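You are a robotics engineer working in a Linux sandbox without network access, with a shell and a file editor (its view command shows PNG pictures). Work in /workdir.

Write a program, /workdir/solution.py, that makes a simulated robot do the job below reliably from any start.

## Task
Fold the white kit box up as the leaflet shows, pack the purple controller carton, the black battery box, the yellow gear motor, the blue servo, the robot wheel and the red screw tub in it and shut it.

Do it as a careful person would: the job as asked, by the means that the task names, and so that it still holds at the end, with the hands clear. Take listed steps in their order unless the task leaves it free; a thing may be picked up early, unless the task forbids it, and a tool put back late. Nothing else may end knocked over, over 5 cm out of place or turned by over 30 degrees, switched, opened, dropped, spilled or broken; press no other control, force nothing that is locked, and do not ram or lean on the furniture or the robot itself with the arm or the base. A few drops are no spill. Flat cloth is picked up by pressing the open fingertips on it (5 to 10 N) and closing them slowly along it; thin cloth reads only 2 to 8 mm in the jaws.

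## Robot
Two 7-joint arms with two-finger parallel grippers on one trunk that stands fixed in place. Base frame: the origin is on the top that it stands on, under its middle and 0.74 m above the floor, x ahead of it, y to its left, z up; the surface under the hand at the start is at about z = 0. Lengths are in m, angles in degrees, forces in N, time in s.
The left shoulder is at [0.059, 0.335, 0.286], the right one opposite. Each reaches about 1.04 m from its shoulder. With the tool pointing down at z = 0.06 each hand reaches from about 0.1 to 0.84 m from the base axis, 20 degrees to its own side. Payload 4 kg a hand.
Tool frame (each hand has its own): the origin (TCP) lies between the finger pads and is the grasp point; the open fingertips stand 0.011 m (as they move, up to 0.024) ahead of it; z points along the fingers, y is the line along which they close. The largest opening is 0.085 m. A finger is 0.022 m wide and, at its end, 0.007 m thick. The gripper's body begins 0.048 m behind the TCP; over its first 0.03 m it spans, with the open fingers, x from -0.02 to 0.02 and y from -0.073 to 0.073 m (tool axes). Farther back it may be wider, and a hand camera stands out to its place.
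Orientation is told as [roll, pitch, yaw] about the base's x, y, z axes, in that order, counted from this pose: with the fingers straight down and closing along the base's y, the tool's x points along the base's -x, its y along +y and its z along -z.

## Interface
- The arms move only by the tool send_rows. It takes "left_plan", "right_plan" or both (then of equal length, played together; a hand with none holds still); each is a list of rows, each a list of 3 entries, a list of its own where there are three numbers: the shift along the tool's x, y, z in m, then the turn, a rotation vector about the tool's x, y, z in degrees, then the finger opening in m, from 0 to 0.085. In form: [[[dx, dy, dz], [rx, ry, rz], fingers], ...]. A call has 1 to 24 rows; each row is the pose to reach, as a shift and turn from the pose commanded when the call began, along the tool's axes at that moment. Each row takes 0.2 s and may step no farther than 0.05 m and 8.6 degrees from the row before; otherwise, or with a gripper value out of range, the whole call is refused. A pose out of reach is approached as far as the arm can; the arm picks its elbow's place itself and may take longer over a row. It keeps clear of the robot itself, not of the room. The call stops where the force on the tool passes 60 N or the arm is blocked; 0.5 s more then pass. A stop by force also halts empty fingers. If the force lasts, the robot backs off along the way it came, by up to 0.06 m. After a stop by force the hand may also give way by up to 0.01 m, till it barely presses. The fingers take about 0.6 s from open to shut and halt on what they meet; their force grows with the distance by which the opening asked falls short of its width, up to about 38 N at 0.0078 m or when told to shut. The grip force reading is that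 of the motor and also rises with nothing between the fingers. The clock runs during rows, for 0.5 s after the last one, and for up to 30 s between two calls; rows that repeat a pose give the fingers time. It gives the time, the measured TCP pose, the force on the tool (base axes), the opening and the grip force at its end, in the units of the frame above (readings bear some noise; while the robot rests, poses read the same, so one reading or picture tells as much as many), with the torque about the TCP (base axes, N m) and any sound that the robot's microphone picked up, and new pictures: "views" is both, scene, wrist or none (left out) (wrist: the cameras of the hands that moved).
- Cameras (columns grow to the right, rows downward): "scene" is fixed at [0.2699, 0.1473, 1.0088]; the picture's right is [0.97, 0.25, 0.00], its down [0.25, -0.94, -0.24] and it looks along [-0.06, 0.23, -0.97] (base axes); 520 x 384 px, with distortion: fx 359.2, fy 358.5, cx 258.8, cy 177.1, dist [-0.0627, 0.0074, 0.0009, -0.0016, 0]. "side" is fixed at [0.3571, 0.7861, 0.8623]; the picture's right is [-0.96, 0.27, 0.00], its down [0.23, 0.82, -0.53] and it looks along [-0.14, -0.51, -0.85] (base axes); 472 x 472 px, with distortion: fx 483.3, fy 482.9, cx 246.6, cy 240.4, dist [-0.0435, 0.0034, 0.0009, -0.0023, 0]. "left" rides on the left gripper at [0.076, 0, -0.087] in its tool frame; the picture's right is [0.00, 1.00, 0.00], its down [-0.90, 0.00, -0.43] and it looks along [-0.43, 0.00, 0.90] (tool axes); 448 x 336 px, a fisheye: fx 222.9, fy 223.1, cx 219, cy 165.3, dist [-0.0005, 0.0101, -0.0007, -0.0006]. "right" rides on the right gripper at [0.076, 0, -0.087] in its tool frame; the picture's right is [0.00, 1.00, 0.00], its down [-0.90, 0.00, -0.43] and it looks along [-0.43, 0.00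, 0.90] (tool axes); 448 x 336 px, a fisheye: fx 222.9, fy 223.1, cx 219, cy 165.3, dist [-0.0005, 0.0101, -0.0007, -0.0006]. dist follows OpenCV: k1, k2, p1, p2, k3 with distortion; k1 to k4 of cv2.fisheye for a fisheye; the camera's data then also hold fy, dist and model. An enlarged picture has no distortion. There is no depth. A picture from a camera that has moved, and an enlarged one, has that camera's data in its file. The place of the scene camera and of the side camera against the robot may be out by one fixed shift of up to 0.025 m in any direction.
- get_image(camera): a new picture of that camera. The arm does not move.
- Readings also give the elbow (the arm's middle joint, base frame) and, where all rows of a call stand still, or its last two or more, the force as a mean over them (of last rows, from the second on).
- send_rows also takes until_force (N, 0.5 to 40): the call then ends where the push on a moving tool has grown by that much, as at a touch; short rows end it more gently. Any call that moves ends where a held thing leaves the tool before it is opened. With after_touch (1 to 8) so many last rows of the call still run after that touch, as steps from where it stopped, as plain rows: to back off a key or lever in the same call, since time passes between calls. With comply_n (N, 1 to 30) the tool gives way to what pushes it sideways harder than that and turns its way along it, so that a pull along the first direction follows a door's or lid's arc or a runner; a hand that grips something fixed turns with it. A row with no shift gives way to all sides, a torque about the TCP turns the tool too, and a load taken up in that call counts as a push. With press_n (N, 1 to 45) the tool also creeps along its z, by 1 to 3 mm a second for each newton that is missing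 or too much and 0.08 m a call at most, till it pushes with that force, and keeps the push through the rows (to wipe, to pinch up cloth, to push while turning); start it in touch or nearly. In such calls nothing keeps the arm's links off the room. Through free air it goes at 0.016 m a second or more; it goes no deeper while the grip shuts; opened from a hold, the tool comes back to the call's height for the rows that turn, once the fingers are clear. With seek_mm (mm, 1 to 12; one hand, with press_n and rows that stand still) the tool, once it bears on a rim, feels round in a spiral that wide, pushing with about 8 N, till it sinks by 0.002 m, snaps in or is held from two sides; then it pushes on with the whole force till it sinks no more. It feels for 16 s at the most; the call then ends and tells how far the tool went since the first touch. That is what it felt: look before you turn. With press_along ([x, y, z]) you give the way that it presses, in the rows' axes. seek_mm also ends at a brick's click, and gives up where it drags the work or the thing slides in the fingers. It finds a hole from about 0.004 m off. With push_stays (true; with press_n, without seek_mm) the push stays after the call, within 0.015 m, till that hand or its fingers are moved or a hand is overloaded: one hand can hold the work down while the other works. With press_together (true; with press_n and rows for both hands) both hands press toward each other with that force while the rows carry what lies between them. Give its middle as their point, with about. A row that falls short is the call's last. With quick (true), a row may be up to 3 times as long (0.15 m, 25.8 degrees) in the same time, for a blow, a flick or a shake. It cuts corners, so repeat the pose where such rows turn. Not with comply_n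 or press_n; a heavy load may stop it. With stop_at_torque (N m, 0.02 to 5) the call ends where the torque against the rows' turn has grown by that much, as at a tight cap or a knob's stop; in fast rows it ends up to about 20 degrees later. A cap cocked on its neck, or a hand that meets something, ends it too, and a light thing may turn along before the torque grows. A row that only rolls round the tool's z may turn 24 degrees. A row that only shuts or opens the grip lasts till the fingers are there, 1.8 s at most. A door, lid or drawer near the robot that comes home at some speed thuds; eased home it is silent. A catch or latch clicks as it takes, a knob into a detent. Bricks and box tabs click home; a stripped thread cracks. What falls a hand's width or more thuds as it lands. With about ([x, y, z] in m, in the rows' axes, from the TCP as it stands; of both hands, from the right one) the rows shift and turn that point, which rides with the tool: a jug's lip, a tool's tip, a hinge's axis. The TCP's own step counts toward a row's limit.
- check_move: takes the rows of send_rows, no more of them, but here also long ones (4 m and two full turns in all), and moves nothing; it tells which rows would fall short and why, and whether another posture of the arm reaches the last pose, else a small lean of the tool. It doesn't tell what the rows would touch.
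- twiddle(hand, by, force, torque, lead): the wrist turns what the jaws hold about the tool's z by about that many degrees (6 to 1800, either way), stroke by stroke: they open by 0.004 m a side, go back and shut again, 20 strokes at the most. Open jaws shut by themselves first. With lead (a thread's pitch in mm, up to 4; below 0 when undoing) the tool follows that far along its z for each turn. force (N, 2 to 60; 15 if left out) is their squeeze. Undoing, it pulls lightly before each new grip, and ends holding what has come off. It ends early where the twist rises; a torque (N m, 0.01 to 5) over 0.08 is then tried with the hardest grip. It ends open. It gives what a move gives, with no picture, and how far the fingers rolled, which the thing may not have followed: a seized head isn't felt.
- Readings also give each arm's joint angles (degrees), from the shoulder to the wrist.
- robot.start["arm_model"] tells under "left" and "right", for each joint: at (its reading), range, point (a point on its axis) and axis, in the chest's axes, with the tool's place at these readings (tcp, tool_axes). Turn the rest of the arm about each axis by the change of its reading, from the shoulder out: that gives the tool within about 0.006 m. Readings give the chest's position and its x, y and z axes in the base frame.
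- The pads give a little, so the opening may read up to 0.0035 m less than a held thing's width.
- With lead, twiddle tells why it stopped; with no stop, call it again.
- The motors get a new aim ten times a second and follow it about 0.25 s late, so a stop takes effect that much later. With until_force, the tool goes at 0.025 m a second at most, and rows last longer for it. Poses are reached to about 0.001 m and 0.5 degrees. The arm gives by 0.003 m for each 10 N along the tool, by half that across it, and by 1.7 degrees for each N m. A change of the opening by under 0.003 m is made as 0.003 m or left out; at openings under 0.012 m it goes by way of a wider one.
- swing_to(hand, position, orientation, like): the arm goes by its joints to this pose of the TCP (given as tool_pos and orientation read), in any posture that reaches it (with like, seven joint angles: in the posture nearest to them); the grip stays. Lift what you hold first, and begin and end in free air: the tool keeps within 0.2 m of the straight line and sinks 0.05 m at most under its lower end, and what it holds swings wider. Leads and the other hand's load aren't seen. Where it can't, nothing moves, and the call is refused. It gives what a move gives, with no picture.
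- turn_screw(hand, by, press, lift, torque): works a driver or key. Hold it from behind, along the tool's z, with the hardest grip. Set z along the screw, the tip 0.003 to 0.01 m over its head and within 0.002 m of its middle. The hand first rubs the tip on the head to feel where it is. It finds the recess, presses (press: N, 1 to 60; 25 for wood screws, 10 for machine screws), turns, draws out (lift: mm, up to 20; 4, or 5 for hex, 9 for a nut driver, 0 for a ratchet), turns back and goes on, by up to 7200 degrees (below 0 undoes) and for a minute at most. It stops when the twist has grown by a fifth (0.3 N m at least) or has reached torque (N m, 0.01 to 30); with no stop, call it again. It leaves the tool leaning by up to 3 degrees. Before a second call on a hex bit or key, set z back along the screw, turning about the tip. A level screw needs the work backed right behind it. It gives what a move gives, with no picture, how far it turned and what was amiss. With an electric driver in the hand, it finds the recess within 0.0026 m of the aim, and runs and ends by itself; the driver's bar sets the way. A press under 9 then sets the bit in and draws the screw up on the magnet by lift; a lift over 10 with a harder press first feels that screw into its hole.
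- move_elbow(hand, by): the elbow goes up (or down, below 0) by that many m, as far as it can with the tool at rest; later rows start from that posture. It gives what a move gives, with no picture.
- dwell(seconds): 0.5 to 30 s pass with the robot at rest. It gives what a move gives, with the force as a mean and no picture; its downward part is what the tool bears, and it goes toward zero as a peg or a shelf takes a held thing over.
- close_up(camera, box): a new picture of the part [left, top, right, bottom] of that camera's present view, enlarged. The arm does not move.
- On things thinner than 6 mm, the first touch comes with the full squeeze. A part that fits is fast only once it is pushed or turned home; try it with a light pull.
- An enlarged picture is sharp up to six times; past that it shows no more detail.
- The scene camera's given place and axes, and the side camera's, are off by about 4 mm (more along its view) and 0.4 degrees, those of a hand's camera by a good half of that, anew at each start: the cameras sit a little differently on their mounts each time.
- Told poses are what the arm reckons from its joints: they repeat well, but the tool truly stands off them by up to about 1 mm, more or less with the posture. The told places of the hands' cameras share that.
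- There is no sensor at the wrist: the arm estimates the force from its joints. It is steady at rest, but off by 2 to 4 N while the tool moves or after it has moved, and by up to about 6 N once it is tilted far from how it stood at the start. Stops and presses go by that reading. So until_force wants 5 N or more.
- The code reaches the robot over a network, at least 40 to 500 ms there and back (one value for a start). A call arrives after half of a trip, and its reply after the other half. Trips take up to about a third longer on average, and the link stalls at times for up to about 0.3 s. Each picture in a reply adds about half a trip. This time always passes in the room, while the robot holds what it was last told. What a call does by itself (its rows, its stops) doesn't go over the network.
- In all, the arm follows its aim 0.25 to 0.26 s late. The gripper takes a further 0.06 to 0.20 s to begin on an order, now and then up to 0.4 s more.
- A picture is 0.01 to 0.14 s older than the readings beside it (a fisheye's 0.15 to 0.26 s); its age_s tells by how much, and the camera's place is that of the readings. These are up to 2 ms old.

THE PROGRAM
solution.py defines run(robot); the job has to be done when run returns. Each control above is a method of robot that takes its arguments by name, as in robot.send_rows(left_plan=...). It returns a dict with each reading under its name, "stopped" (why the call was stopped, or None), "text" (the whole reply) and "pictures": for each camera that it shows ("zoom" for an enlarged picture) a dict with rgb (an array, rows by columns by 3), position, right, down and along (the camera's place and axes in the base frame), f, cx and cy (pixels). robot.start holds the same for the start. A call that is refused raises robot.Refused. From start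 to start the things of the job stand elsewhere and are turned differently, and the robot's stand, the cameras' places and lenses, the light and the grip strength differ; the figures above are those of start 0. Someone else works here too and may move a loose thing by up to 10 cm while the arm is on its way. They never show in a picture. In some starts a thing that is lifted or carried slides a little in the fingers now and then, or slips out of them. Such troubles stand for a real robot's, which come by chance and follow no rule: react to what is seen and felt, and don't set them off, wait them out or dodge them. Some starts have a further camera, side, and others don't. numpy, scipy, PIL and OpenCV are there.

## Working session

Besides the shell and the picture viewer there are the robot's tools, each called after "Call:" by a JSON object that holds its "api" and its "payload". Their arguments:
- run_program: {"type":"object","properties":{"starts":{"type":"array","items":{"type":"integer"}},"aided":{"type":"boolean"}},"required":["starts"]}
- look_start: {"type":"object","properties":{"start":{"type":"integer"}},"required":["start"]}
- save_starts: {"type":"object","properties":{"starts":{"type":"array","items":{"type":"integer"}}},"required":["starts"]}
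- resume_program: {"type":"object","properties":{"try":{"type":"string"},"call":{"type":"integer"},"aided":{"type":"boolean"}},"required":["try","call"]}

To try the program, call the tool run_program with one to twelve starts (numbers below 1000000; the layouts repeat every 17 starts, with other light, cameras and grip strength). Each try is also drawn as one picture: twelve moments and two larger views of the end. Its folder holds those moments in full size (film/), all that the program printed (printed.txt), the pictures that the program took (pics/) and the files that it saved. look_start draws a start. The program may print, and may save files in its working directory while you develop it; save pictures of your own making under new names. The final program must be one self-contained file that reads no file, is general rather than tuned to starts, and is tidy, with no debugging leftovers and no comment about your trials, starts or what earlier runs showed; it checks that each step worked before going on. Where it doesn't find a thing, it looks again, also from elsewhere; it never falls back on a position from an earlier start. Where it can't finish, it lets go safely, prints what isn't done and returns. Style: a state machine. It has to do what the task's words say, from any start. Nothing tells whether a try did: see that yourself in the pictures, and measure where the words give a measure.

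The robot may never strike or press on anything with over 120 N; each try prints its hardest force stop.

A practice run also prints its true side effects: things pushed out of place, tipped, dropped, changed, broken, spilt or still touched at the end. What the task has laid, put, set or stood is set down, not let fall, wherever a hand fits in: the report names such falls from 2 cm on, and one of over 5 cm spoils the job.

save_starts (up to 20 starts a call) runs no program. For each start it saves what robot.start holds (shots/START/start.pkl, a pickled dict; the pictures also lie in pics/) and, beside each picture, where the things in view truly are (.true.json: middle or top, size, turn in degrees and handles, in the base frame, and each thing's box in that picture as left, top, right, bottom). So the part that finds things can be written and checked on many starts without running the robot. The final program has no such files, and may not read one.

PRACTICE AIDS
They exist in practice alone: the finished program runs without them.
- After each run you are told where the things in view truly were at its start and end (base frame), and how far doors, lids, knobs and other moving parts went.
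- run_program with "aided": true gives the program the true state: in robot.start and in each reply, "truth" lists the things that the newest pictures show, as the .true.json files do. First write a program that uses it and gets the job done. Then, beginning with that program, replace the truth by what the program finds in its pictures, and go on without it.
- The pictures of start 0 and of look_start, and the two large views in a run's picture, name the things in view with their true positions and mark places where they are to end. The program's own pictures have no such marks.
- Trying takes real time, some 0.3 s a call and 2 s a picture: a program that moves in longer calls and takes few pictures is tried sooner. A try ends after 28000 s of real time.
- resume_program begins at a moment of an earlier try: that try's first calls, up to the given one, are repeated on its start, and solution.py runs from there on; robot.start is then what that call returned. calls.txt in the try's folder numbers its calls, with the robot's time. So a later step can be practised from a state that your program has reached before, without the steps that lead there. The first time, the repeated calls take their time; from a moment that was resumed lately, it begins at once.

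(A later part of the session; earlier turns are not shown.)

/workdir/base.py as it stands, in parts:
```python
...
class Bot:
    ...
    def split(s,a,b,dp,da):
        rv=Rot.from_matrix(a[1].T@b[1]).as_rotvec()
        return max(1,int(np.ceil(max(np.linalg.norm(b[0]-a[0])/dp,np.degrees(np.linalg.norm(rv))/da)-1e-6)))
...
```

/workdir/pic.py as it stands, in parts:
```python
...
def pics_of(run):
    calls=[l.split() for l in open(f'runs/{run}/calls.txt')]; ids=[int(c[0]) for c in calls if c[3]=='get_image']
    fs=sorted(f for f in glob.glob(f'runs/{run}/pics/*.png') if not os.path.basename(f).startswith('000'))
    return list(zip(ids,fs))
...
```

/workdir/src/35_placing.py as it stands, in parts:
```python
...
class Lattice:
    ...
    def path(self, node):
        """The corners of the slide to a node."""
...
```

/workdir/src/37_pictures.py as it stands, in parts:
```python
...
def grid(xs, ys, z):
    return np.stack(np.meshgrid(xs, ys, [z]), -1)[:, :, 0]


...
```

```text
truly, at the start (base frame, m): white kit box middle [0.31, 0.35, 0.001], turned 127.0 degrees; purple controller carton middle [0.608, 0.663, 0.013], turned -115.0 degrees; white kit box inside top [0.31, 0.349, 0.002], turned 127.0 degrees; black battery box middle [0.569, 0.584, 0.013], turned -118.0 degrees; yellow gear motor middle [0.539, 0.697, 0.014], turned -114.0 degrees; blue servo middle [0.502, 0.617, 0.012], turned -117.0 degrees; robot wheel middle [0.471, 0.73, 0.013], turned -113.0 degrees; red screw tub middle [0.432, 0.651, 0.014], turned -116.0 degrees; box leaflet middle [0.548, 0.109, 0.133], turned -137.0 degrees; white kit box left side middle [0.388, 0.249, 0.001], turned to 0.0 degrees (shut 90.0, open 0.0); white kit box left back ear middle [0.308, 0.188,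 0.001], turned to 0.0 degrees (shut 90.0, open 0.0); white kit box left front ear middle [0.468, 0.311, 0.001], turned to -0.0 degrees (shut 90.0, open 0.0); white kit box right front ear middle [0.314, 0.513, 0.001], turned to -0.0 degrees (shut 90.0, open 0.0); white kit box left lid wing middle [0.222, 0.133, 0.001], turned to 0.0 degrees (shut 90.0, open 0.0); white kit box right side middle [0.233, 0.451, 0.001], turned to 0.0 degrees (shut 90.0, open 0.0); goods tray middle [0.52, 0.657, 0.005], turned -116.0 degrees
truly, at the end (base frame, m): white kit box wall top middle [0.466, 0.399, 0.054], turned to 91.7 degrees (shut 90.0, open 0.0); white kit box lid flap middle [0.46, 0.402, 0.033], turned to 88.3 degrees (shut 90.0, open 0.0); white kit box front wall middle [0.468, 0.398, 0.028], turned to 89.5 degrees (shut 90.0, open 0.0); white kit box inner wall middle [0.463, 0.4, 0.028], turned to 87.5 degrees (shut 90.0, open 0.0); white kit box lid middle [0.397, 0.437, 0.055], turned to 91.5 degrees (shut 90.0, open 0.0); white kit box left lid wing middle [0.354, 0.35, 0.034], turned to 92.4 degrees (shut 90.0, open 0.0); white kit box left side middle [0.353, 0.345, 0.028], turned to 89.4 degrees (shut 90.0, open 0.0); white kit box back wall middle [0.336, 0.47, 0.028], turned to 87.7 degrees (shut 90.0, open 0.0); white kit box right lid wing middle [0.447, 0.519, 0.034], turned to 92.1 degrees (shut 90.0, open 0.0); white kit box right side middle [0.451, 0.522, 0.028], turned to 89.6 degrees (shut 90.0, open 0.0); box leaflet middle [0.548, 0.109, 0.133], turned -137.0 degrees; yellow polishing cloth middle [0.766, 0.45, 0.018], its own corners [[0.804, 0.384, 0.001], [0.874, 0.433, 0.007], [0.69, 0.494, 0.001], [0.671, 0.368, 0.001]], 29% lying open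; goods tray middle [0.52, 0.657, 0.005], turned -116.0 degrees
truly, parts that move: white kit box left side turns from 90 (shut) to 0 (open) degrees: 0 at the start, 0 to 161.9 on the way, 89.4 at the end; white kit box left back ear turns from 90 (shut) to 0 (open) degrees: 0 at the start, -66.6 to 172 on the way, 89.9 at the end; white kit box left front ear turns from 90 (shut) to 0 (open) degrees: -0 at the start, -66.5 to 172 on the way, 89.7 at the end; white kit box right front ear turns from 90 (shut) to 0 (open) degrees: -0 at the start, -75.5 to 172 on the way, 89.6 at the end; white kit box left lid wing turns from 90 (shut) to 0 (open) degrees: 0 at the start, 0 to 172 on the way, 92.4 at the end; white kit box right side turns from 90 (shut) to 0 (open) degrees: 0 at the start, 0 to 165 on the way, 89.6 at the end; white kit box back wall turns from 90 (shut) to 0 (open) degrees: -0 at the start, -0.3 to 90.5 on the way, 87.7 at the end; white kit box lid turns from 90 (shut) to 0 (open) degrees: 0 at the start, -0.5 to 91.5 on the way, 91.5 at the end
The box is folded, packed and shut.

start 206: the program ran to its end; ended at 803 s after 415 calls; force stops 0; side effects: none; picture: runs/081_start206/film.png
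truly, at the start (base frame, m): white kit box middle [0.327, 0.381, 0.001], turned 117.0 degrees; purple controller carton middle [0.62, 0.603, 0.013], turned -132.0 degrees; white kit box inside top [0.326, 0.381, 0.002], turned 117.0 degrees; black battery box middle [0.561, 0.539, 0.013], turned -135.0 degrees; yellow gear motor middle [0.564, 0.655, 0.014], turned -131.0 degrees; blue servo middle [0.506, 0.589, 0.012], turned -134.0 degrees; robot wheel middle [0.509, 0.706, 0.013], turned -130.0 degrees; red screw tub middle [0.449, 0.642, 0.014], turned -133.0 degrees; white kit box right side middle [0.269, 0.494, 0.001], turned to 0.0 degrees (shut 90.0, open 0.0); white kit box right front ear middle [0.359, 0.541, 0.001], turned to -0.0 degrees (shut 90.0, open 0.0); box leaflet middle [0.534, 0.149, 0.133], turned -132.0 degrees; white kit box front wall middle [0.417, 0.428, 0.001], turned to -0.0 degrees (shut 90.0, open 0.0); white kit box wall top middle [0.443, 0.441, 0.001], turned to -0.0 degrees (shut 90.0, open 0.0); white kit box right back ear middle [0.18, 0.448, 0.001], turned to 0.0 degrees (shut 90.0, open 0.0); white kit box inner wall middle [0.468, 0.454, 0.001], turned to -0.0 degrees (shut 90.0, open 0.0); white kit box back wall middle [0.238, 0.335, 0.001], turned to -0.0 degrees (shut 90.0, open 0.0)
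truly, at the end (base frame, m): white kit box middle [0.292, 0.244, 0.001], turned 1.0 degrees; white kit box wall top middle [0.294, 0.172, 0.054], turned to 94.2 degrees (shut 90.0, open 0.0); white kit box lid flap middle [0.294, 0.178, 0.032], turned to 88.1 degrees (shut 90.0, open 0.0); white kit box front wall middle [0.294, 0.169, 0.028], turned to 89.5 degrees (shut 90.0, open 0.0); white kit box inner wall middle [0.294, 0.174, 0.028], turned to 85.0 degrees (shut 90.0, open 0.0); white kit box lid middle [0.292, 0.249, 0.054], turned to 91.8 degrees (shut 90.0, open 0.0); white kit box right lid wing middle [0.389, 0.248, 0.034], turned to 91.9 degrees (shut 90.0, open 0.0); white kit box back wall middle [0.29, 0.32, 0.028], turned to 88.1 degrees (shut 90.0, open 0.0); white kit box left side middle [0.191, 0.242, 0.028], turned to 89.7 degrees (shut 90.0, open 0.0); white kit box right side middle [0.393, 0.246, 0.028], turned to 89.6 degrees (shut 90.0, open 0.0); box leaflet middle [0.534, 0.149, 0.133], turned -132.0 degrees; goods tray middle [0.535, 0.622, 0.005], turned -133.0 degrees
truly, parts that move: white kit box right side turns from 90 (shut) to 0 (open) degrees: 0 at the start, 0 to 165.6 on the way, 89.6 at the end; white kit box right front ear turns from 90 (shut) to 0 (open) degrees: -0 at the start, -77.2 to 172 on the way, 89.6 at the end; white kit box front wall turns from 90 (shut) to 0 (open) degrees: -0 at the start, -0 to 90.3 on the way, 89.5 at the end; white kit box wall top turns from 90 (shut) to 0 (open) degrees: -0 at the start, -0.1 to 94.4 on the way, 94.2 at the end; white kit box right back ear turns from 90 (shut) to 0 (open) degrees: 0 at the start, -82 to 172 on the way, 93.6 at the end; white kit box inner wall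 turns from 90 (shut) to 0 (open) degrees: -0 at the start, -0 to 106.4 on the way, 85 at the end; white kit box back wall turns from 90 (shut) to 0 (open) degrees: -0 at the start, -0.4 to 90.5 on the way, 88.1 at the end; white kit box left back ear turns from 90 (shut) to 0 (open) degrees: 0 at the start, -51.3 to 172 on the way, 91.7 at the end
The box is folded, packed and shut.

start 207: the program ran to its end; ended at 752 s after 424 calls; force stops 0; side effects: none; picture: runs/081_start207/film.png
truly, at the start (base frame, m): white kit box middle [0.293, 0.362, 0.001], turned 130.0 degrees; purple controller carton middle [0.611, 0.609, 0.013], turned -147.0 degrees; white kit box inside top [0.292, 0.362, 0.002], turned 130.0 degrees; black battery box middle [0.536, 0.562, 0.013], turned -150.0 degrees; yellow gear motor middle [0.571, 0.673, 0.014], turned -146.0 degrees; blue servo middle [0.497, 0.625, 0.012], turned -149.0 degrees; robot wheel middle [0.531, 0.738, 0.013], turned -145.0 degrees; red screw tub middle [0.456, 0.691, 0.014], turned -148.0 degrees; box leaflet middle [0.509, 0.189, 0.133], turned -128.0 degrees; white kit box front wall middle [0.37, 0.427, 0.001], turned to -0.0 degrees (shut 90.0, open 0.0); white kit box wall top middle [0.392, 0.446, 0.001], turned to -0.0 degrees (shut 90.0, open 0.0); white kit box inner wall middle [0.414, 0.464, 0.001], turned to -0.0 degrees (shut 90.0, open 0.0); white kit box left front ear middle [0.452, 0.33, 0.001], turned to -0.0 degrees (shut 90.0, open 0.0); white kit box right front ear middle [0.289, 0.525, 0.001], turned to -0.0 degrees (shut 90.0, open 0.0); white kit box left side middle [0.375, 0.265, 0.001], turned to 0.0 degrees (shut 90.0, open 0.0); white kit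 box right side middle [0.211, 0.46, 0.001], turned to 0.0 degrees (shut 90.0, open 0.0)
truly, at the end (base frame, m): white kit box middle [0.332, 0.455, 0.001], turned 54.0 degrees; white kit box inside top [0.331, 0.456, 0.002], turned 54.0 degrees; white kit box wall top middle [0.391, 0.413, 0.054], turned to 89.9 degrees (shut 90.0, open 0.0); white kit box lid flap middle [0.386, 0.417, 0.033], turned to 88.4 degrees (shut 90.0, open 0.0); white kit box front wall middle [0.392, 0.412, 0.028], turned to 89.5 degrees (shut 90.0, open 0.0); white kit box inner wall middle [0.388, 0.415, 0.028], turned to 89.3 degrees (shut 90.0, open 0.0); white kit box right front ear middle [0.432, 0.472, 0.027], turned to 89.6 degrees (shut 90.0, open 0.0); white kit box lid middle [0.327, 0.458, 0.055], turned to 91.4 degrees (shut 90.0, open 0.0); box leaflet middle [0.509, 0.189, 0.133], turned -128.0 degrees; white kit box left lid wing middle [0.274, 0.377, 0.034], turned to 91.9 degrees (shut 90.0, open 0.0); white kit box left side middle [0.273, 0.373, 0.028], turned to 89.2 degrees (shut 90.0, open 0.0); white kit box back wall middle [0.27, 0.499, 0.028], turned to 88.0 degrees (shut 90.0, open 0.0); white kit box right lid wing middle [0.387, 0.535, 0.034], turned to 91.5 degrees (shut 90.0, open 0.0); white kit box right side middle [0.39, 0.538, 0.028], turned to 89.6 degrees (shut 90.0, open 0.0); white kit box left back ear middle [0.232, 0.437, 0.028], turned to 93.1 degrees (shut 90.0, open 0.0); white kit box right back ear middle [0.316, 0.555, 0.027], turned to 93.4 degrees (shut 90.0, open 0.0)
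truly, parts that move: white kit box front wall turns from 90 (shut) to 0 (open) degrees: -0 at the start, -0 to 90.5 on the way, 89.5 at the end; white kit box wall top turns from 90 (shut) to 0 (open) degrees: -0 at the start, -0.1 to 91.1 on the way, 89.9 at the end; white kit box inner wall turns from 90 (shut) to 0 (open) degrees: -0 at the start, -0 to 105.8 on the way, 89.3 at the end; white kit box left front ear turns from 90 (shut) to 0 (open) degrees: -0 at the start, -73.1 to 172 on the way, 89.6 at the end; white kit box right front ear turns from 90 (shut) to 0 (open) degrees: -0 at the start, -76.3 to 172 on the way, 89.6 at the end; white kit box left side turns from 90 (shut) to 0 (open) degrees: 0 at the start, 0 to 164.1 on the way, 89.2 at the end; white kit box right side turns from 90 (shut) to 0 (open) degrees: 0 at the start, 0 to 165.3 on the way, 89.6 at the end; white kit box back wall turns from 90 (shut) to 0 (open) degrees: -0 at the start, -0.5 to 90.5 on the way, 88 at the end
The box is folded, packed and shut.
```

```bash
cd /workdir; ls runs/081_start199/film | tr '\n' ' '; ls runs/081_start199/pics | wc -l; ls *.py | tr '\n' ' ' | fold -w 200 | head -8; cat > q53.py <<'E'
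# q53.py run : for each start the latest hand picture that shows most item colours, i.e. the count before the lid
import sys,glob,cv2,numpy as np,lib,os
ims=[]
for d in sorted(glob.glob('runs/%s_*'%sys.argv[1])):
    fs=[f for f in sorted(glob.glob(d+'/pics/*.png')) if 'left' in f or 'right' in f][-14:]
    def score(f):
        h=cv2.cvtColor(cv2.imread(f),cv2.COLOR_BGR2HSV); s=(h[...,1]>110)&(h[...,2]>60); H=h[...,0]
        return min((s&(H>122)&(H<150)).sum()/3,(s&(H>100)&(H<118)).sum(),(s&((H<6)|(H>172))).sum())
    f=max(fs,key=score); im=cv2.imread(f)[20:316,50:400]
    ims.append(cv2.putText(im.copy(),d.split('start')[1]+' '+os.path.basename(f)[:-4],(4,16),0,0.55,(0,255,255),2))
cv2.imwrite('v/a.png',lib.grid(ims,4))
E
python3 q53.py 081
```

```text
00_0s.png 01_121s.png 02_318s.png 03_461s.png 04_650s.png 05_745s.png 06_814s.png 07_938s.png 08_1112s.png 09_1188s.png 10_1226s.png 11_1324s.png 486
base.py build.py dev.py devmodel.py devroom.py e1.py e10.py e11.py e12.py e13.py e14.py e15.py e16.py e17.py e18.py e19.py e2.py e20.py e21.py e22.py e23.py e24.py e25.py e26.py e27.py e28.py e29.py e
2b.py e3.py e30.py e31.py e32.py e4.py e5.py e6.py e7.py e8.py e9.py ed.py geo0.py ld.py lib.py m1.py m2.py m3.py mos.py mv.py p1.py p2.py pic.py q1.py q10.py q11.py q12.py q13.py q14.py q15.py q16.py
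 q17.py q18.py q19.py q2.py q20.py q3.py q30.py q4.py q40.py q41.py q42.py q43.py q44.py q45.py q46.py q47.py q48.py q49.py q5.py q50.py q51.py q52.py q6.py q7.py q8.py q9.py rooms.py s1.py s2.py s3.p
y s4.py sheet.py sim.py solution.py t1.py t2.py t3.py t4.py t5.py t6.py t7.py top.py v1.py v10.py v11.py v12.py v13.py v2.py v3.py v4.py v5.py v6.py v7.py v8.py v9.py 
```

View /workdir/v/a.png

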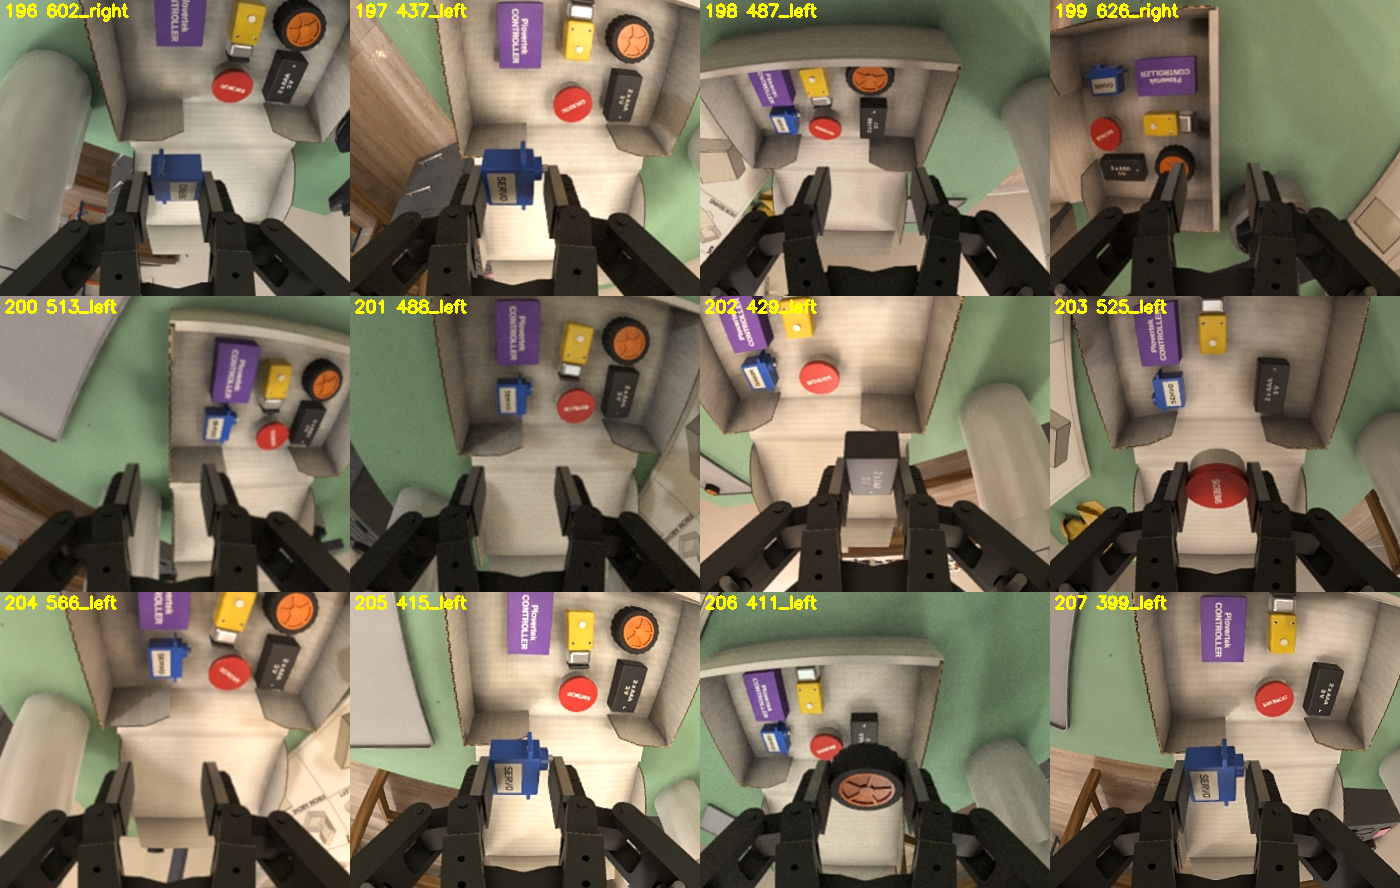

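```bash
cd /workdir; python3 - <<'E'
s=open('q53.py').read()
s=s.replace("f=max(fs,key=score); im=cv2.imread(f)[20:316,50:400]","""f=[f for f in fs if score(f)>60][-1]; im=cv2.resize(cv2.imread(f),None,fx=.75,fy=.75,interpolation=cv2.INTER_AREA)""")
s=s.replace("(s&((H<6)|(H>172))).sum())","(s&((H<6)|(H>172))).sum(),(s&(H>20)&(H<32)).sum(),(s&(h[...,1]>170)&(H>7)&(H<16)).sum())")
s+="""
ims=[]
for d in sorted(glob.glob('runs/%s_*'%sys.argv[1])):
    im=cv2.imread(sorted(glob.glob(d+'/film/*.png'))[-1]); im=cv2.resize(im,(340,int(340*im.shape[0]/im.shape[1])),interpolation=cv2.INTER_AREA)
    ims.append(cv2.putText(im,d.split('start')[1],(4,16),0,0.55,(0,255,255),2))
cv2.imwrite('v/b.png',lib.grid(ims,4))
"""
open('q53.py','w').write(s)
E
python3 q53.py 081
```

```text
Traceback (most recent call last):
  File "/workdir/q53.py", line 9, in <module>
    f=[f for f in fs if score(f)>60][-1]; im=cv2.resize(cv2.imread(f),None,fx=.75,fy=.75,interpolation=cv2.INTER_AREA)
      ~~~~~~~~~~~~~~~~~~~~~~~~~~~~~~^^^^
IndexError: list index out of range
```

View /workdir/v/a.png

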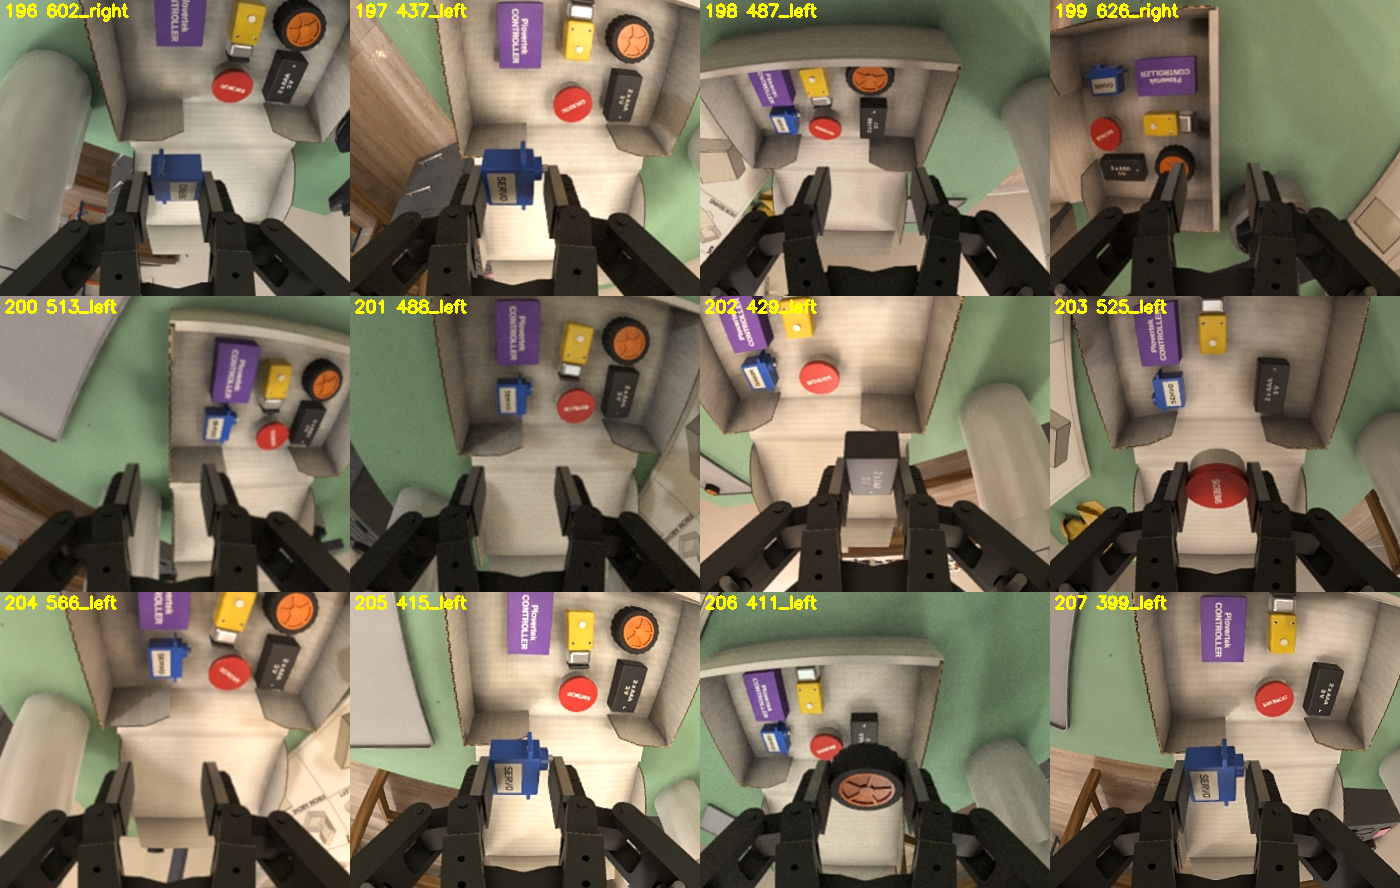

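View /workdir/v/b.png

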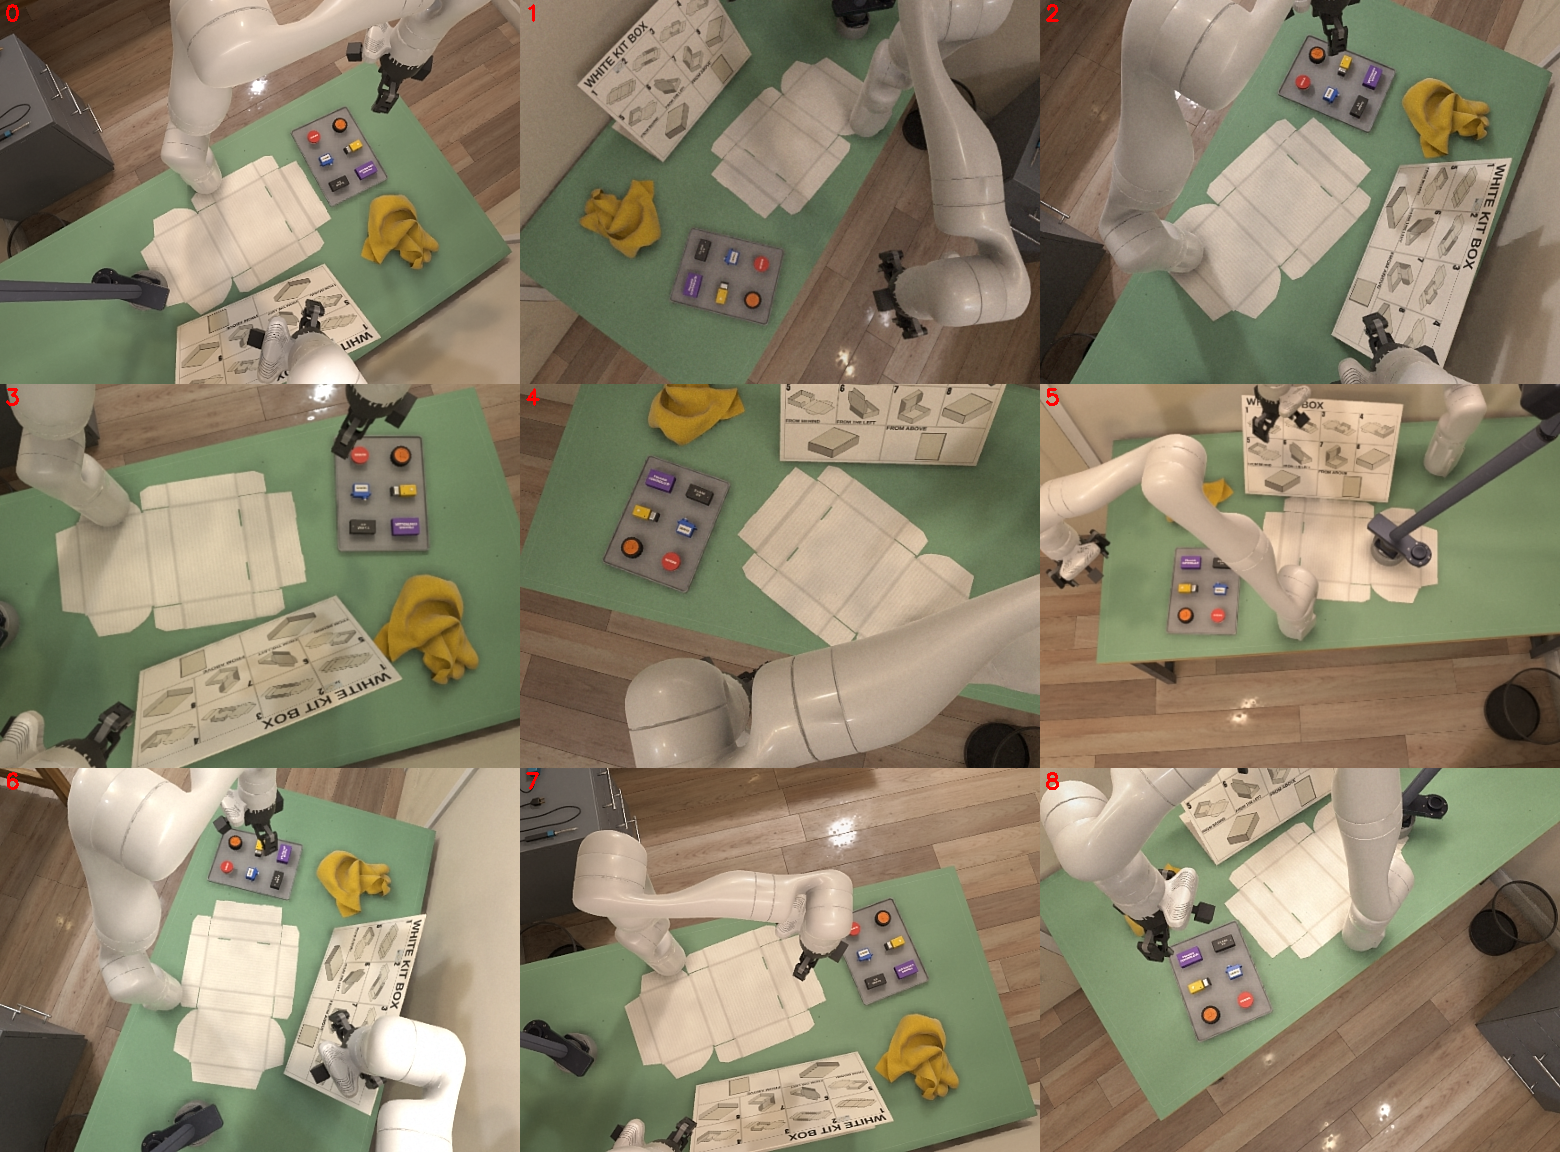

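```bash
cd /workdir; sed -i 's/f=\[f for f in fs if score(f)>60\]\[-1\]/f=[f for f in fs if score(f)>=min(40,0.5*max(map(score,fs)))][-1]/; s/(s&(H>20)&(H<32)).sum()/(s\&(H>17)\&(H<34)).sum()/; s/h\[...,1\]>170/h[...,1]>140/' q53.py; rm -f v/a.png v/b.png; python3 q53.py 081 && ls -la v/a.png v/b.png
```

```text
-rw-r--r-- 1 agent agent 1637819 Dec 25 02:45 v/a.png
-rw-r--r-- 1 agent agent 1090616 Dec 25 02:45 v/b.png
```

View /workdir/v/a.png

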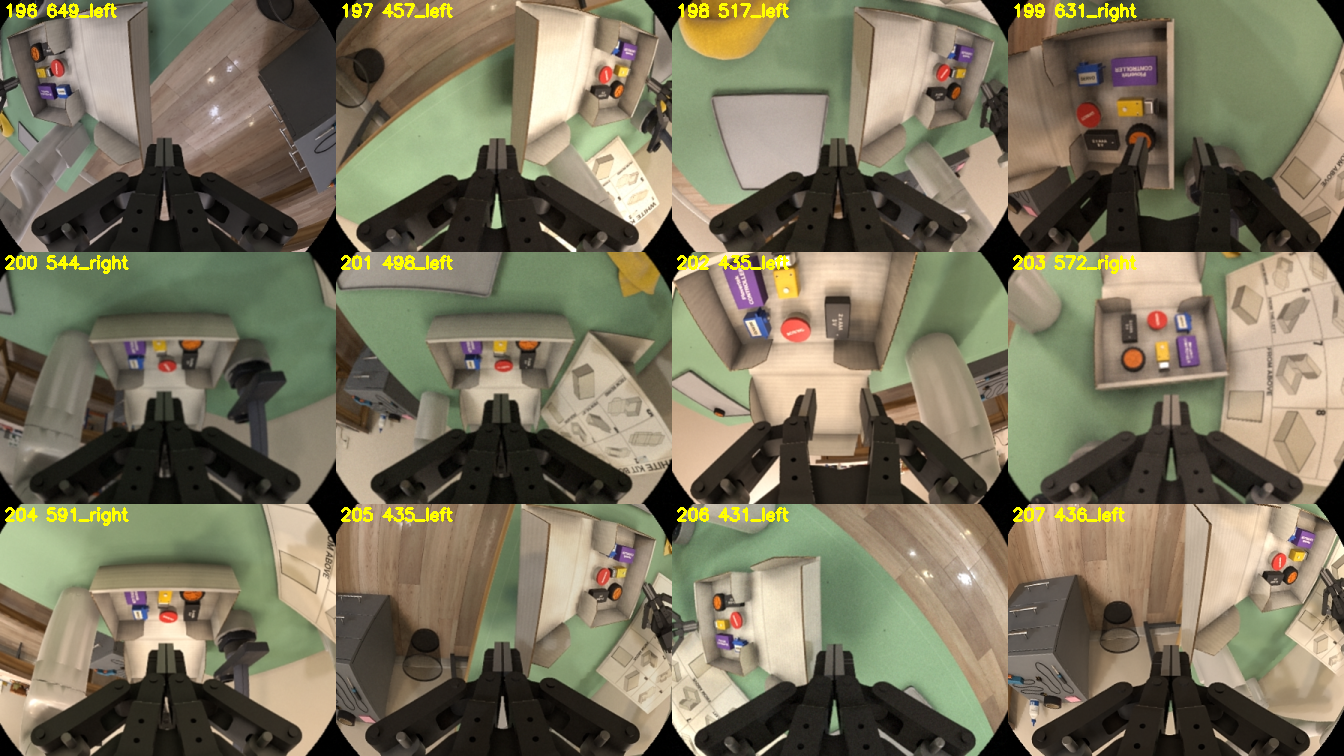

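View /workdir/v/b.png

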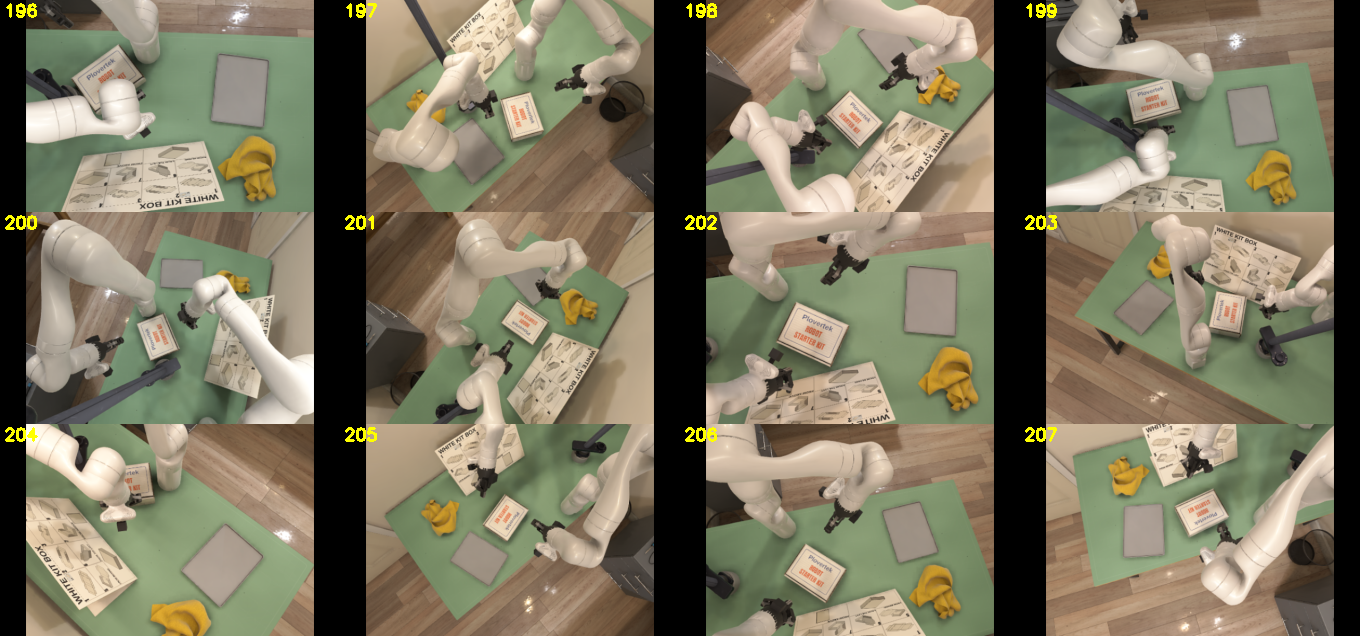

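```bash
cd /workdir; ls runs/081_start202; tail -3 runs/081_start202/calls.txt; cat runs/081_start199/printed.txt; python3 - <<'E'
import glob,cv2,lib,os
fs=[f for f in sorted(glob.glob('runs/081_start202/pics/*.png')) if 'left' in f or 'right' in f][-11:-3]
cv2.imwrite('v/a.png',lib.grid([cv2.putText(cv2.resize(cv2.imread(f),None,fx=.6,fy=.6,interpolation=cv2.INTER_AREA),os.path.basename(f)[:-4],(4,16),0,0.5,(0,255,255),1) for f in fs],4))
E
```

```text
calls.txt
film
film.png
pics
printed.txt
solution.py
463 1068.1 s get_image
464 1068.7 s get_image
465 1069.3 s get_image
blue servo: no free way for the arms
The box is folded, packed and shut.
```

View /workdir/v/a.png

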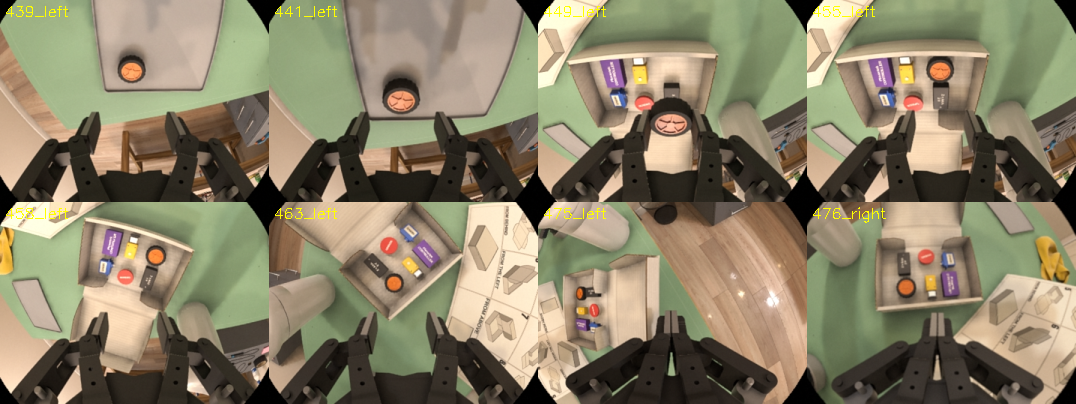

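Call:
{"api": "run_program", "payload": {"starts": [208,209,210,211,212,213,214,215,216,217,218,219]}}

```text
start 208: the program ran to its end; ended at 873 s after 432 calls; force stops 0; side effects: none; picture: runs/082_start208/film.png
truly, at the start (base frame, m): white kit box middle [0.298, 0.37, 0.001], turned 110.0 degrees; purple controller carton middle [0.62, 0.601, 0.013], turned -140.0 degrees; white kit box inside top [0.297, 0.369, 0.002], turned 110.0 degrees; black battery box middle [0.551, 0.546, 0.013], turned -143.0 degrees; yellow gear motor middle [0.572, 0.66, 0.014], turned -139.0 degrees; blue servo middle [0.505, 0.604, 0.012], turned -142.0 degrees; robot wheel middle [0.524, 0.72, 0.013], turned -138.0 degrees; red screw tub middle [0.456, 0.665, 0.014], turned -141.0 degrees; box leaflet middle [0.499, 0.135, 0.133], turned -122.0 degrees; goods tray middle [0.538, 0.633, 0.005], turned -141.0 degrees; white kit box right front ear middle [0.351, 0.524, 0.001], turned to -0.0 degrees (shut 90.0, open 0.0); white kit box left side middle [0.34, 0.25, 0.001], turned to 0.0 degrees (shut 90.0, open 0.0); white kit box left back ear middle [0.245, 0.216, 0.001], turned to 0.0 degrees (shut 90.0, open 0.0); white kit box inner wall middle [0.447, 0.423, 0.001], turned to -0.0 degrees (shut 90.0, open 0.0); white kit box wall top middle [0.42, 0.413, 0.001], turned to -0.0 degrees (shut 90.0, open 0.0); white kit box front wall middle [0.393, 0.404, 0.001], turned to -0.0 degrees (shut 90.0, open 0.0)
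truly, at the end (base frame, m): white kit box wall top middle [0.279, 0.192, 0.054], turned to 95.1 degrees (shut 90.0, open 0.0); white kit box front wall middle [0.279, 0.189, 0.028], turned to 89.5 degrees (shut 90.0, open 0.0); white kit box lid flap middle [0.281, 0.198, 0.03], turned to 87.7 degrees (shut 90.0, open 0.0); white kit box inner wall middle [0.28, 0.194, 0.028], turned to 84.1 degrees (shut 90.0, open 0.0); white kit box lid middle [0.299, 0.267, 0.053], turned to 92.2 degrees (shut 90.0, open 0.0); white kit box right lid wing middle [0.392, 0.239, 0.033], turned to 91.8 degrees (shut 90.0, open 0.0); white kit box right side middle [0.395, 0.236, 0.028], turned to 89.8 degrees (shut 90.0, open 0.0); white kit box left lid wing middle [0.205, 0.288, 0.033], turned to 91.7 degrees (shut 90.0, open 0.0); white kit box back wall middle [0.317, 0.335, 0.028], turned to 88.2 degrees (shut 90.0, open 0.0); white kit box left side middle [0.2, 0.288, 0.028], turned to 89.7 degrees (shut 90.0, open 0.0); box leaflet middle [0.499, 0.135, 0.133], turned -122.0 degrees; goods tray middle [0.538, 0.633, 0.005], turned -141.0 degrees
truly, parts that move: white kit box right front ear turns from 90 (shut) to 0 (open) degrees: -0 at the start, -77.1 to 172 on the way, 89.6 at the end; white kit box left side turns from 90 (shut) to 0 (open) degrees: 0 at the start, 0 to 163.9 on the way, 89.7 at the end; white kit box left back ear turns from 90 (shut) to 0 (open) degrees: 0 at the start, -78.3 to 172 on the way, 90 at the end; white kit box inner wall turns from 90 (shut) to 0 (open) degrees: -0 at the start, -0.1 to 105.9 on the way, 84.1 at the end; white kit box wall top turns from 90 (shut) to 0 (open) degrees: -0 at the start, -0.1 to 96.5 on the way, 95.1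 at the end; white kit box front wall turns from 90 (shut) to 0 (open) degrees: -0 at the start, -0 to 90.5 on the way, 89.5 at the end; white kit box back wall turns from 90 (shut) to 0 (open) degrees: -0 at the start, -0.4 to 90.5 on the way, 88.2 at the end; white kit box left front ear turns from 90 (shut) to 0 (open) degrees: -0 at the start, -73.2 to 172 on the way, 89.6 at the end
The box is folded, packed and shut.

start 209: the program ran to its end; ended at 1427 s after 619 calls; force stops 0; side effects: none; picture: runs/082_start209/film.png
truly, at the start (base frame, m): white kit box middle [0.138, 0.11, 0.001], turned 126.0 degrees; purple controller carton middle [0.389, 0.397, 0.013], turned -139.0 degrees; white kit box inside top [0.137, 0.109, 0.002], turned 126.0 degrees; black battery box middle [0.322, 0.341, 0.013], turned -142.0 degrees; yellow gear motor middle [0.34, 0.455, 0.014], turned -138.0 degrees; blue servo middle [0.274, 0.397, 0.012], turned -141.0 degrees; robot wheel middle [0.291, 0.514, 0.013], turned -137.0 degrees; red screw tub middle [0.224, 0.457, 0.014], turned -140.0 degrees; box leaflet middle [0.319, -0.067, 0.133], turned -143.0 degrees; white kit box left front ear middle [0.295, 0.067, 0.001], turned to -0.0 degrees (shut 90.0, open 0.0); goods tray middle [0.307, 0.427, 0.005], turned -140.0 degrees; white kit box left side middle [0.213, 0.007, 0.001], turned to 0.0 degrees (shut 90.0, open 0.0); yellow polishing cloth middle [0.554, 0.238, 0.018], its own corners [[0.592, 0.172, 0.001], [0.662, 0.221, 0.007], [0.478, 0.282, 0.001], [0.459, 0.156, 0.001]], 29% lying open; white kit box wall top middle [0.243, 0.186, 0.001], turned to -0.0 degrees (shut 90.0, open 0.0); white kit box inner wall middle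 [0.266, 0.203, 0.001], turned to -0.0 degrees (shut 90.0, open 0.0); white kit box front wall middle [0.22, 0.169, 0.001], turned to -0.0 degrees (shut 90.0, open 0.0)
truly, at the end (base frame, m): white kit box wall top middle [0.051, 0.155, 0.054], turned to 92.6 degrees (shut 90.0, open 0.0); white kit box front wall middle [0.053, 0.154, 0.028], turned to 89.5 degrees (shut 90.0, open 0.0); white kit box inner wall middle [0.048, 0.155, 0.028], turned to 86.6 degrees (shut 90.0, open 0.0); white kit box lid flap middle [0.045, 0.156, 0.028], turned to 86.9 degrees (shut 90.0, open 0.0); white kit box lid middle [-0.026, 0.17, 0.052], turned to 93.1 degrees (shut 90.0, open 0.0); white kit box left lid wing middle [-0.042, 0.075, 0.032], turned to 92.5 degrees (shut 90.0, open 0.0); white kit box back wall middle [-0.094, 0.185, 0.028], turned to 88.2 degrees (shut 90.0, open 0.0); white kit box left side middle [-0.041, 0.07, 0.028], turned to 89.7 degrees (shut 90.0, open 0.0); white kit box right lid wing middle [-0.003, 0.264, 0.032], turned to 92.2 degrees (shut 90.0, open 0.0); white kit box right side middle [0.0, 0.268, 0.028], turned to 89.5 degrees (shut 90.0, open 0.0); box leaflet middle [0.324, -0.073, 0.133], turned -143.0 degrees; goods tray middle [0.307, 0.427, 0.005], turned -140.0 degrees
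truly, parts that move: white kit box left front ear turns from 90 (shut) to 0 (open) degrees: -0 at the start, -75.8 to 172 on the way, 89.6 at the end; white kit box left side turns from 90 (shut) to 0 (open) degrees: 0 at the start, 0 to 165.2 on the way, 89.7 at the end; white kit box wall top turns from 90 (shut) to 0 (open) degrees: -0 at the start, -0 to 95.6 on the way, 92.6 at the end; white kit box inner wall turns from 90 (shut) to 0 (open) degrees: -0 at the start, -0 to 96.4 on the way, 86.6 at the end; white kit box front wall turns from 90 (shut) to 0 (open) degrees: -0 at the start, -0 to 90.4 on the way, 89.5 at the end; white kit box left back ear turns from 90 (shut) to 0 (open) degrees: 0 at the start, -82 to 172 on the way, 92.6 at the end; white kit box back wall turns from 90 (shut) to 0 (open) degrees: -0 at the start, -0.2 to 90.5 on the way, 88.2 at the end; white kit box right side turns from 90 (shut) to 0 (open) degrees: 0 at the start, 0 to 164.4 on the way, 89.5 at the end
The box is folded, packed and shut.

start 210: the program ran to its end; ended at 1010 s after 481 calls; force stops 0; side effects: none; picture: runs/082_start210/film.png
truly, at the start (base frame, m): white kit box middle [0.275, 0.306, 0.001], turned 146.0 degrees; purple controller carton middle [0.543, 0.549, 0.013], turned -131.0 degrees; white kit box inside top [0.275, 0.305, 0.002], turned 146.0 degrees; black battery box middle [0.484, 0.484, 0.013], turned -134.0 degrees; yellow gear motor middle [0.487, 0.6, 0.014], turned -130.0 degrees; blue servo middle [0.429, 0.533, 0.012], turned -133.0 degrees; robot wheel middle [0.431, 0.651, 0.013], turned -129.0 degrees; red screw tub middle [0.371, 0.586, 0.014], turned -132.0 degrees; box leaflet middle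 [0.467, 0.069, 0.133], turned -138.0 degrees; white kit box left lid wing middle [0.259, 0.073, 0.001], turned to 0.0 degrees (shut 90.0, open 0.0); white kit box left back ear middle [0.324, 0.152, 0.001], turned to 0.0 degrees (shut 90.0, open 0.0); white kit box inner wall middle [0.365, 0.437, 0.001], turned to -0.0 degrees (shut 90.0, open 0.0); white kit box wall top middle [0.349, 0.414, 0.001], turned to -0.0 degrees (shut 90.0, open 0.0); goods tray middle [0.457, 0.567, 0.005], turned -132.0 degrees; white kit box left side middle [0.381, 0.234, 0.001], turned to 0.0 degrees (shut 90.0, open 0.0); white kit box front wall middle [0.333, 0.39, 0.001], turned to -0.0 degrees (shut 90.0, open 0.0)
truly, at the end (base frame, m): white kit box wall top middle [0.413, 0.421, 0.054], turned to 96.4 degrees (shut 90.0, open 0.0); white kit box lid flap middle [0.409, 0.416, 0.034], turned to 88.5 degrees (shut 90.0, open 0.0); white kit box front wall middle [0.414, 0.422, 0.028], turned to 89.5 degrees (shut 90.0, open 0.0); white kit box lid middle [0.367, 0.358, 0.055], turned to 91.2 degrees (shut 90.0, open 0.0); goods tray middle [0.457, 0.567, 0.005], turned -132.0 degrees; white kit box right lid wing middle [0.291, 0.418, 0.035], turned to 92.4 degrees (shut 90.0, open 0.0); white kit box back wall middle [0.326, 0.301, 0.028], turned to 87.9 degrees (shut 90.0, open 0.0); white kit box right side middle [0.289, 0.422, 0.028], turned to 89.8 degrees (shut 90.0, open 0.0); white kit box left side middle [0.452, 0.302, 0.028], turned to 89.8 degrees (shut 90.0, open 0.0); box leaflet middle [0.467, 0.069, 0.133], turned -138.0 degrees; yellow polishing cloth middle [0.695, 0.379, 0.018], its own corners [[0.733, 0.313, 0.001], [0.803, 0.362, 0.007], [0.62,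 0.423, 0.001], [0.6, 0.297, 0.001]], 29% lying open
truly, parts that move: white kit box left lid wing turns from 90 (shut) to 0 (open) degrees: 0 at the start, 0 to 172 on the way, 92.8 at the end; white kit box left back ear turns from 90 (shut) to 0 (open) degrees: 0 at the start, -72.7 to 172 on the way, 92.7 at the end; white kit box inner wall turns from 90 (shut) to 0 (open) degrees: -0 at the start, -0.1 to 94.1 on the way, 82.8 at the end; white kit box wall top turns from 90 (shut) to 0 (open) degrees: -0 at the start, -0.1 to 96.5 on the way, 96.4 at the end; white kit box left side turns from 90 (shut) to 0 (open) degrees: 0 at the start, 0 to 163.8 on the way, 89.8 at the end; white kit box front wall turns from 90 (shut) to 0 (open) degrees: -0 at the start, -0 to 90.2 on the way, 89.5 at the end; white kit box back wall turns from 90 (shut) to 0 (open) degrees: -0 at the start, -0.2 to 90.5 on the way, 87.9 at the end; white kit box lid turns from 90 (shut) to 0 (open) degrees: 0 at the start, -0.8 to 91.2 on the way, 91.2 at the end
The box is folded, packed and shut.

start 211: the program ran to its end; ended at 968 s after 472 calls; force stops 0; side effects: none; picture: runs/082_start211/film.png
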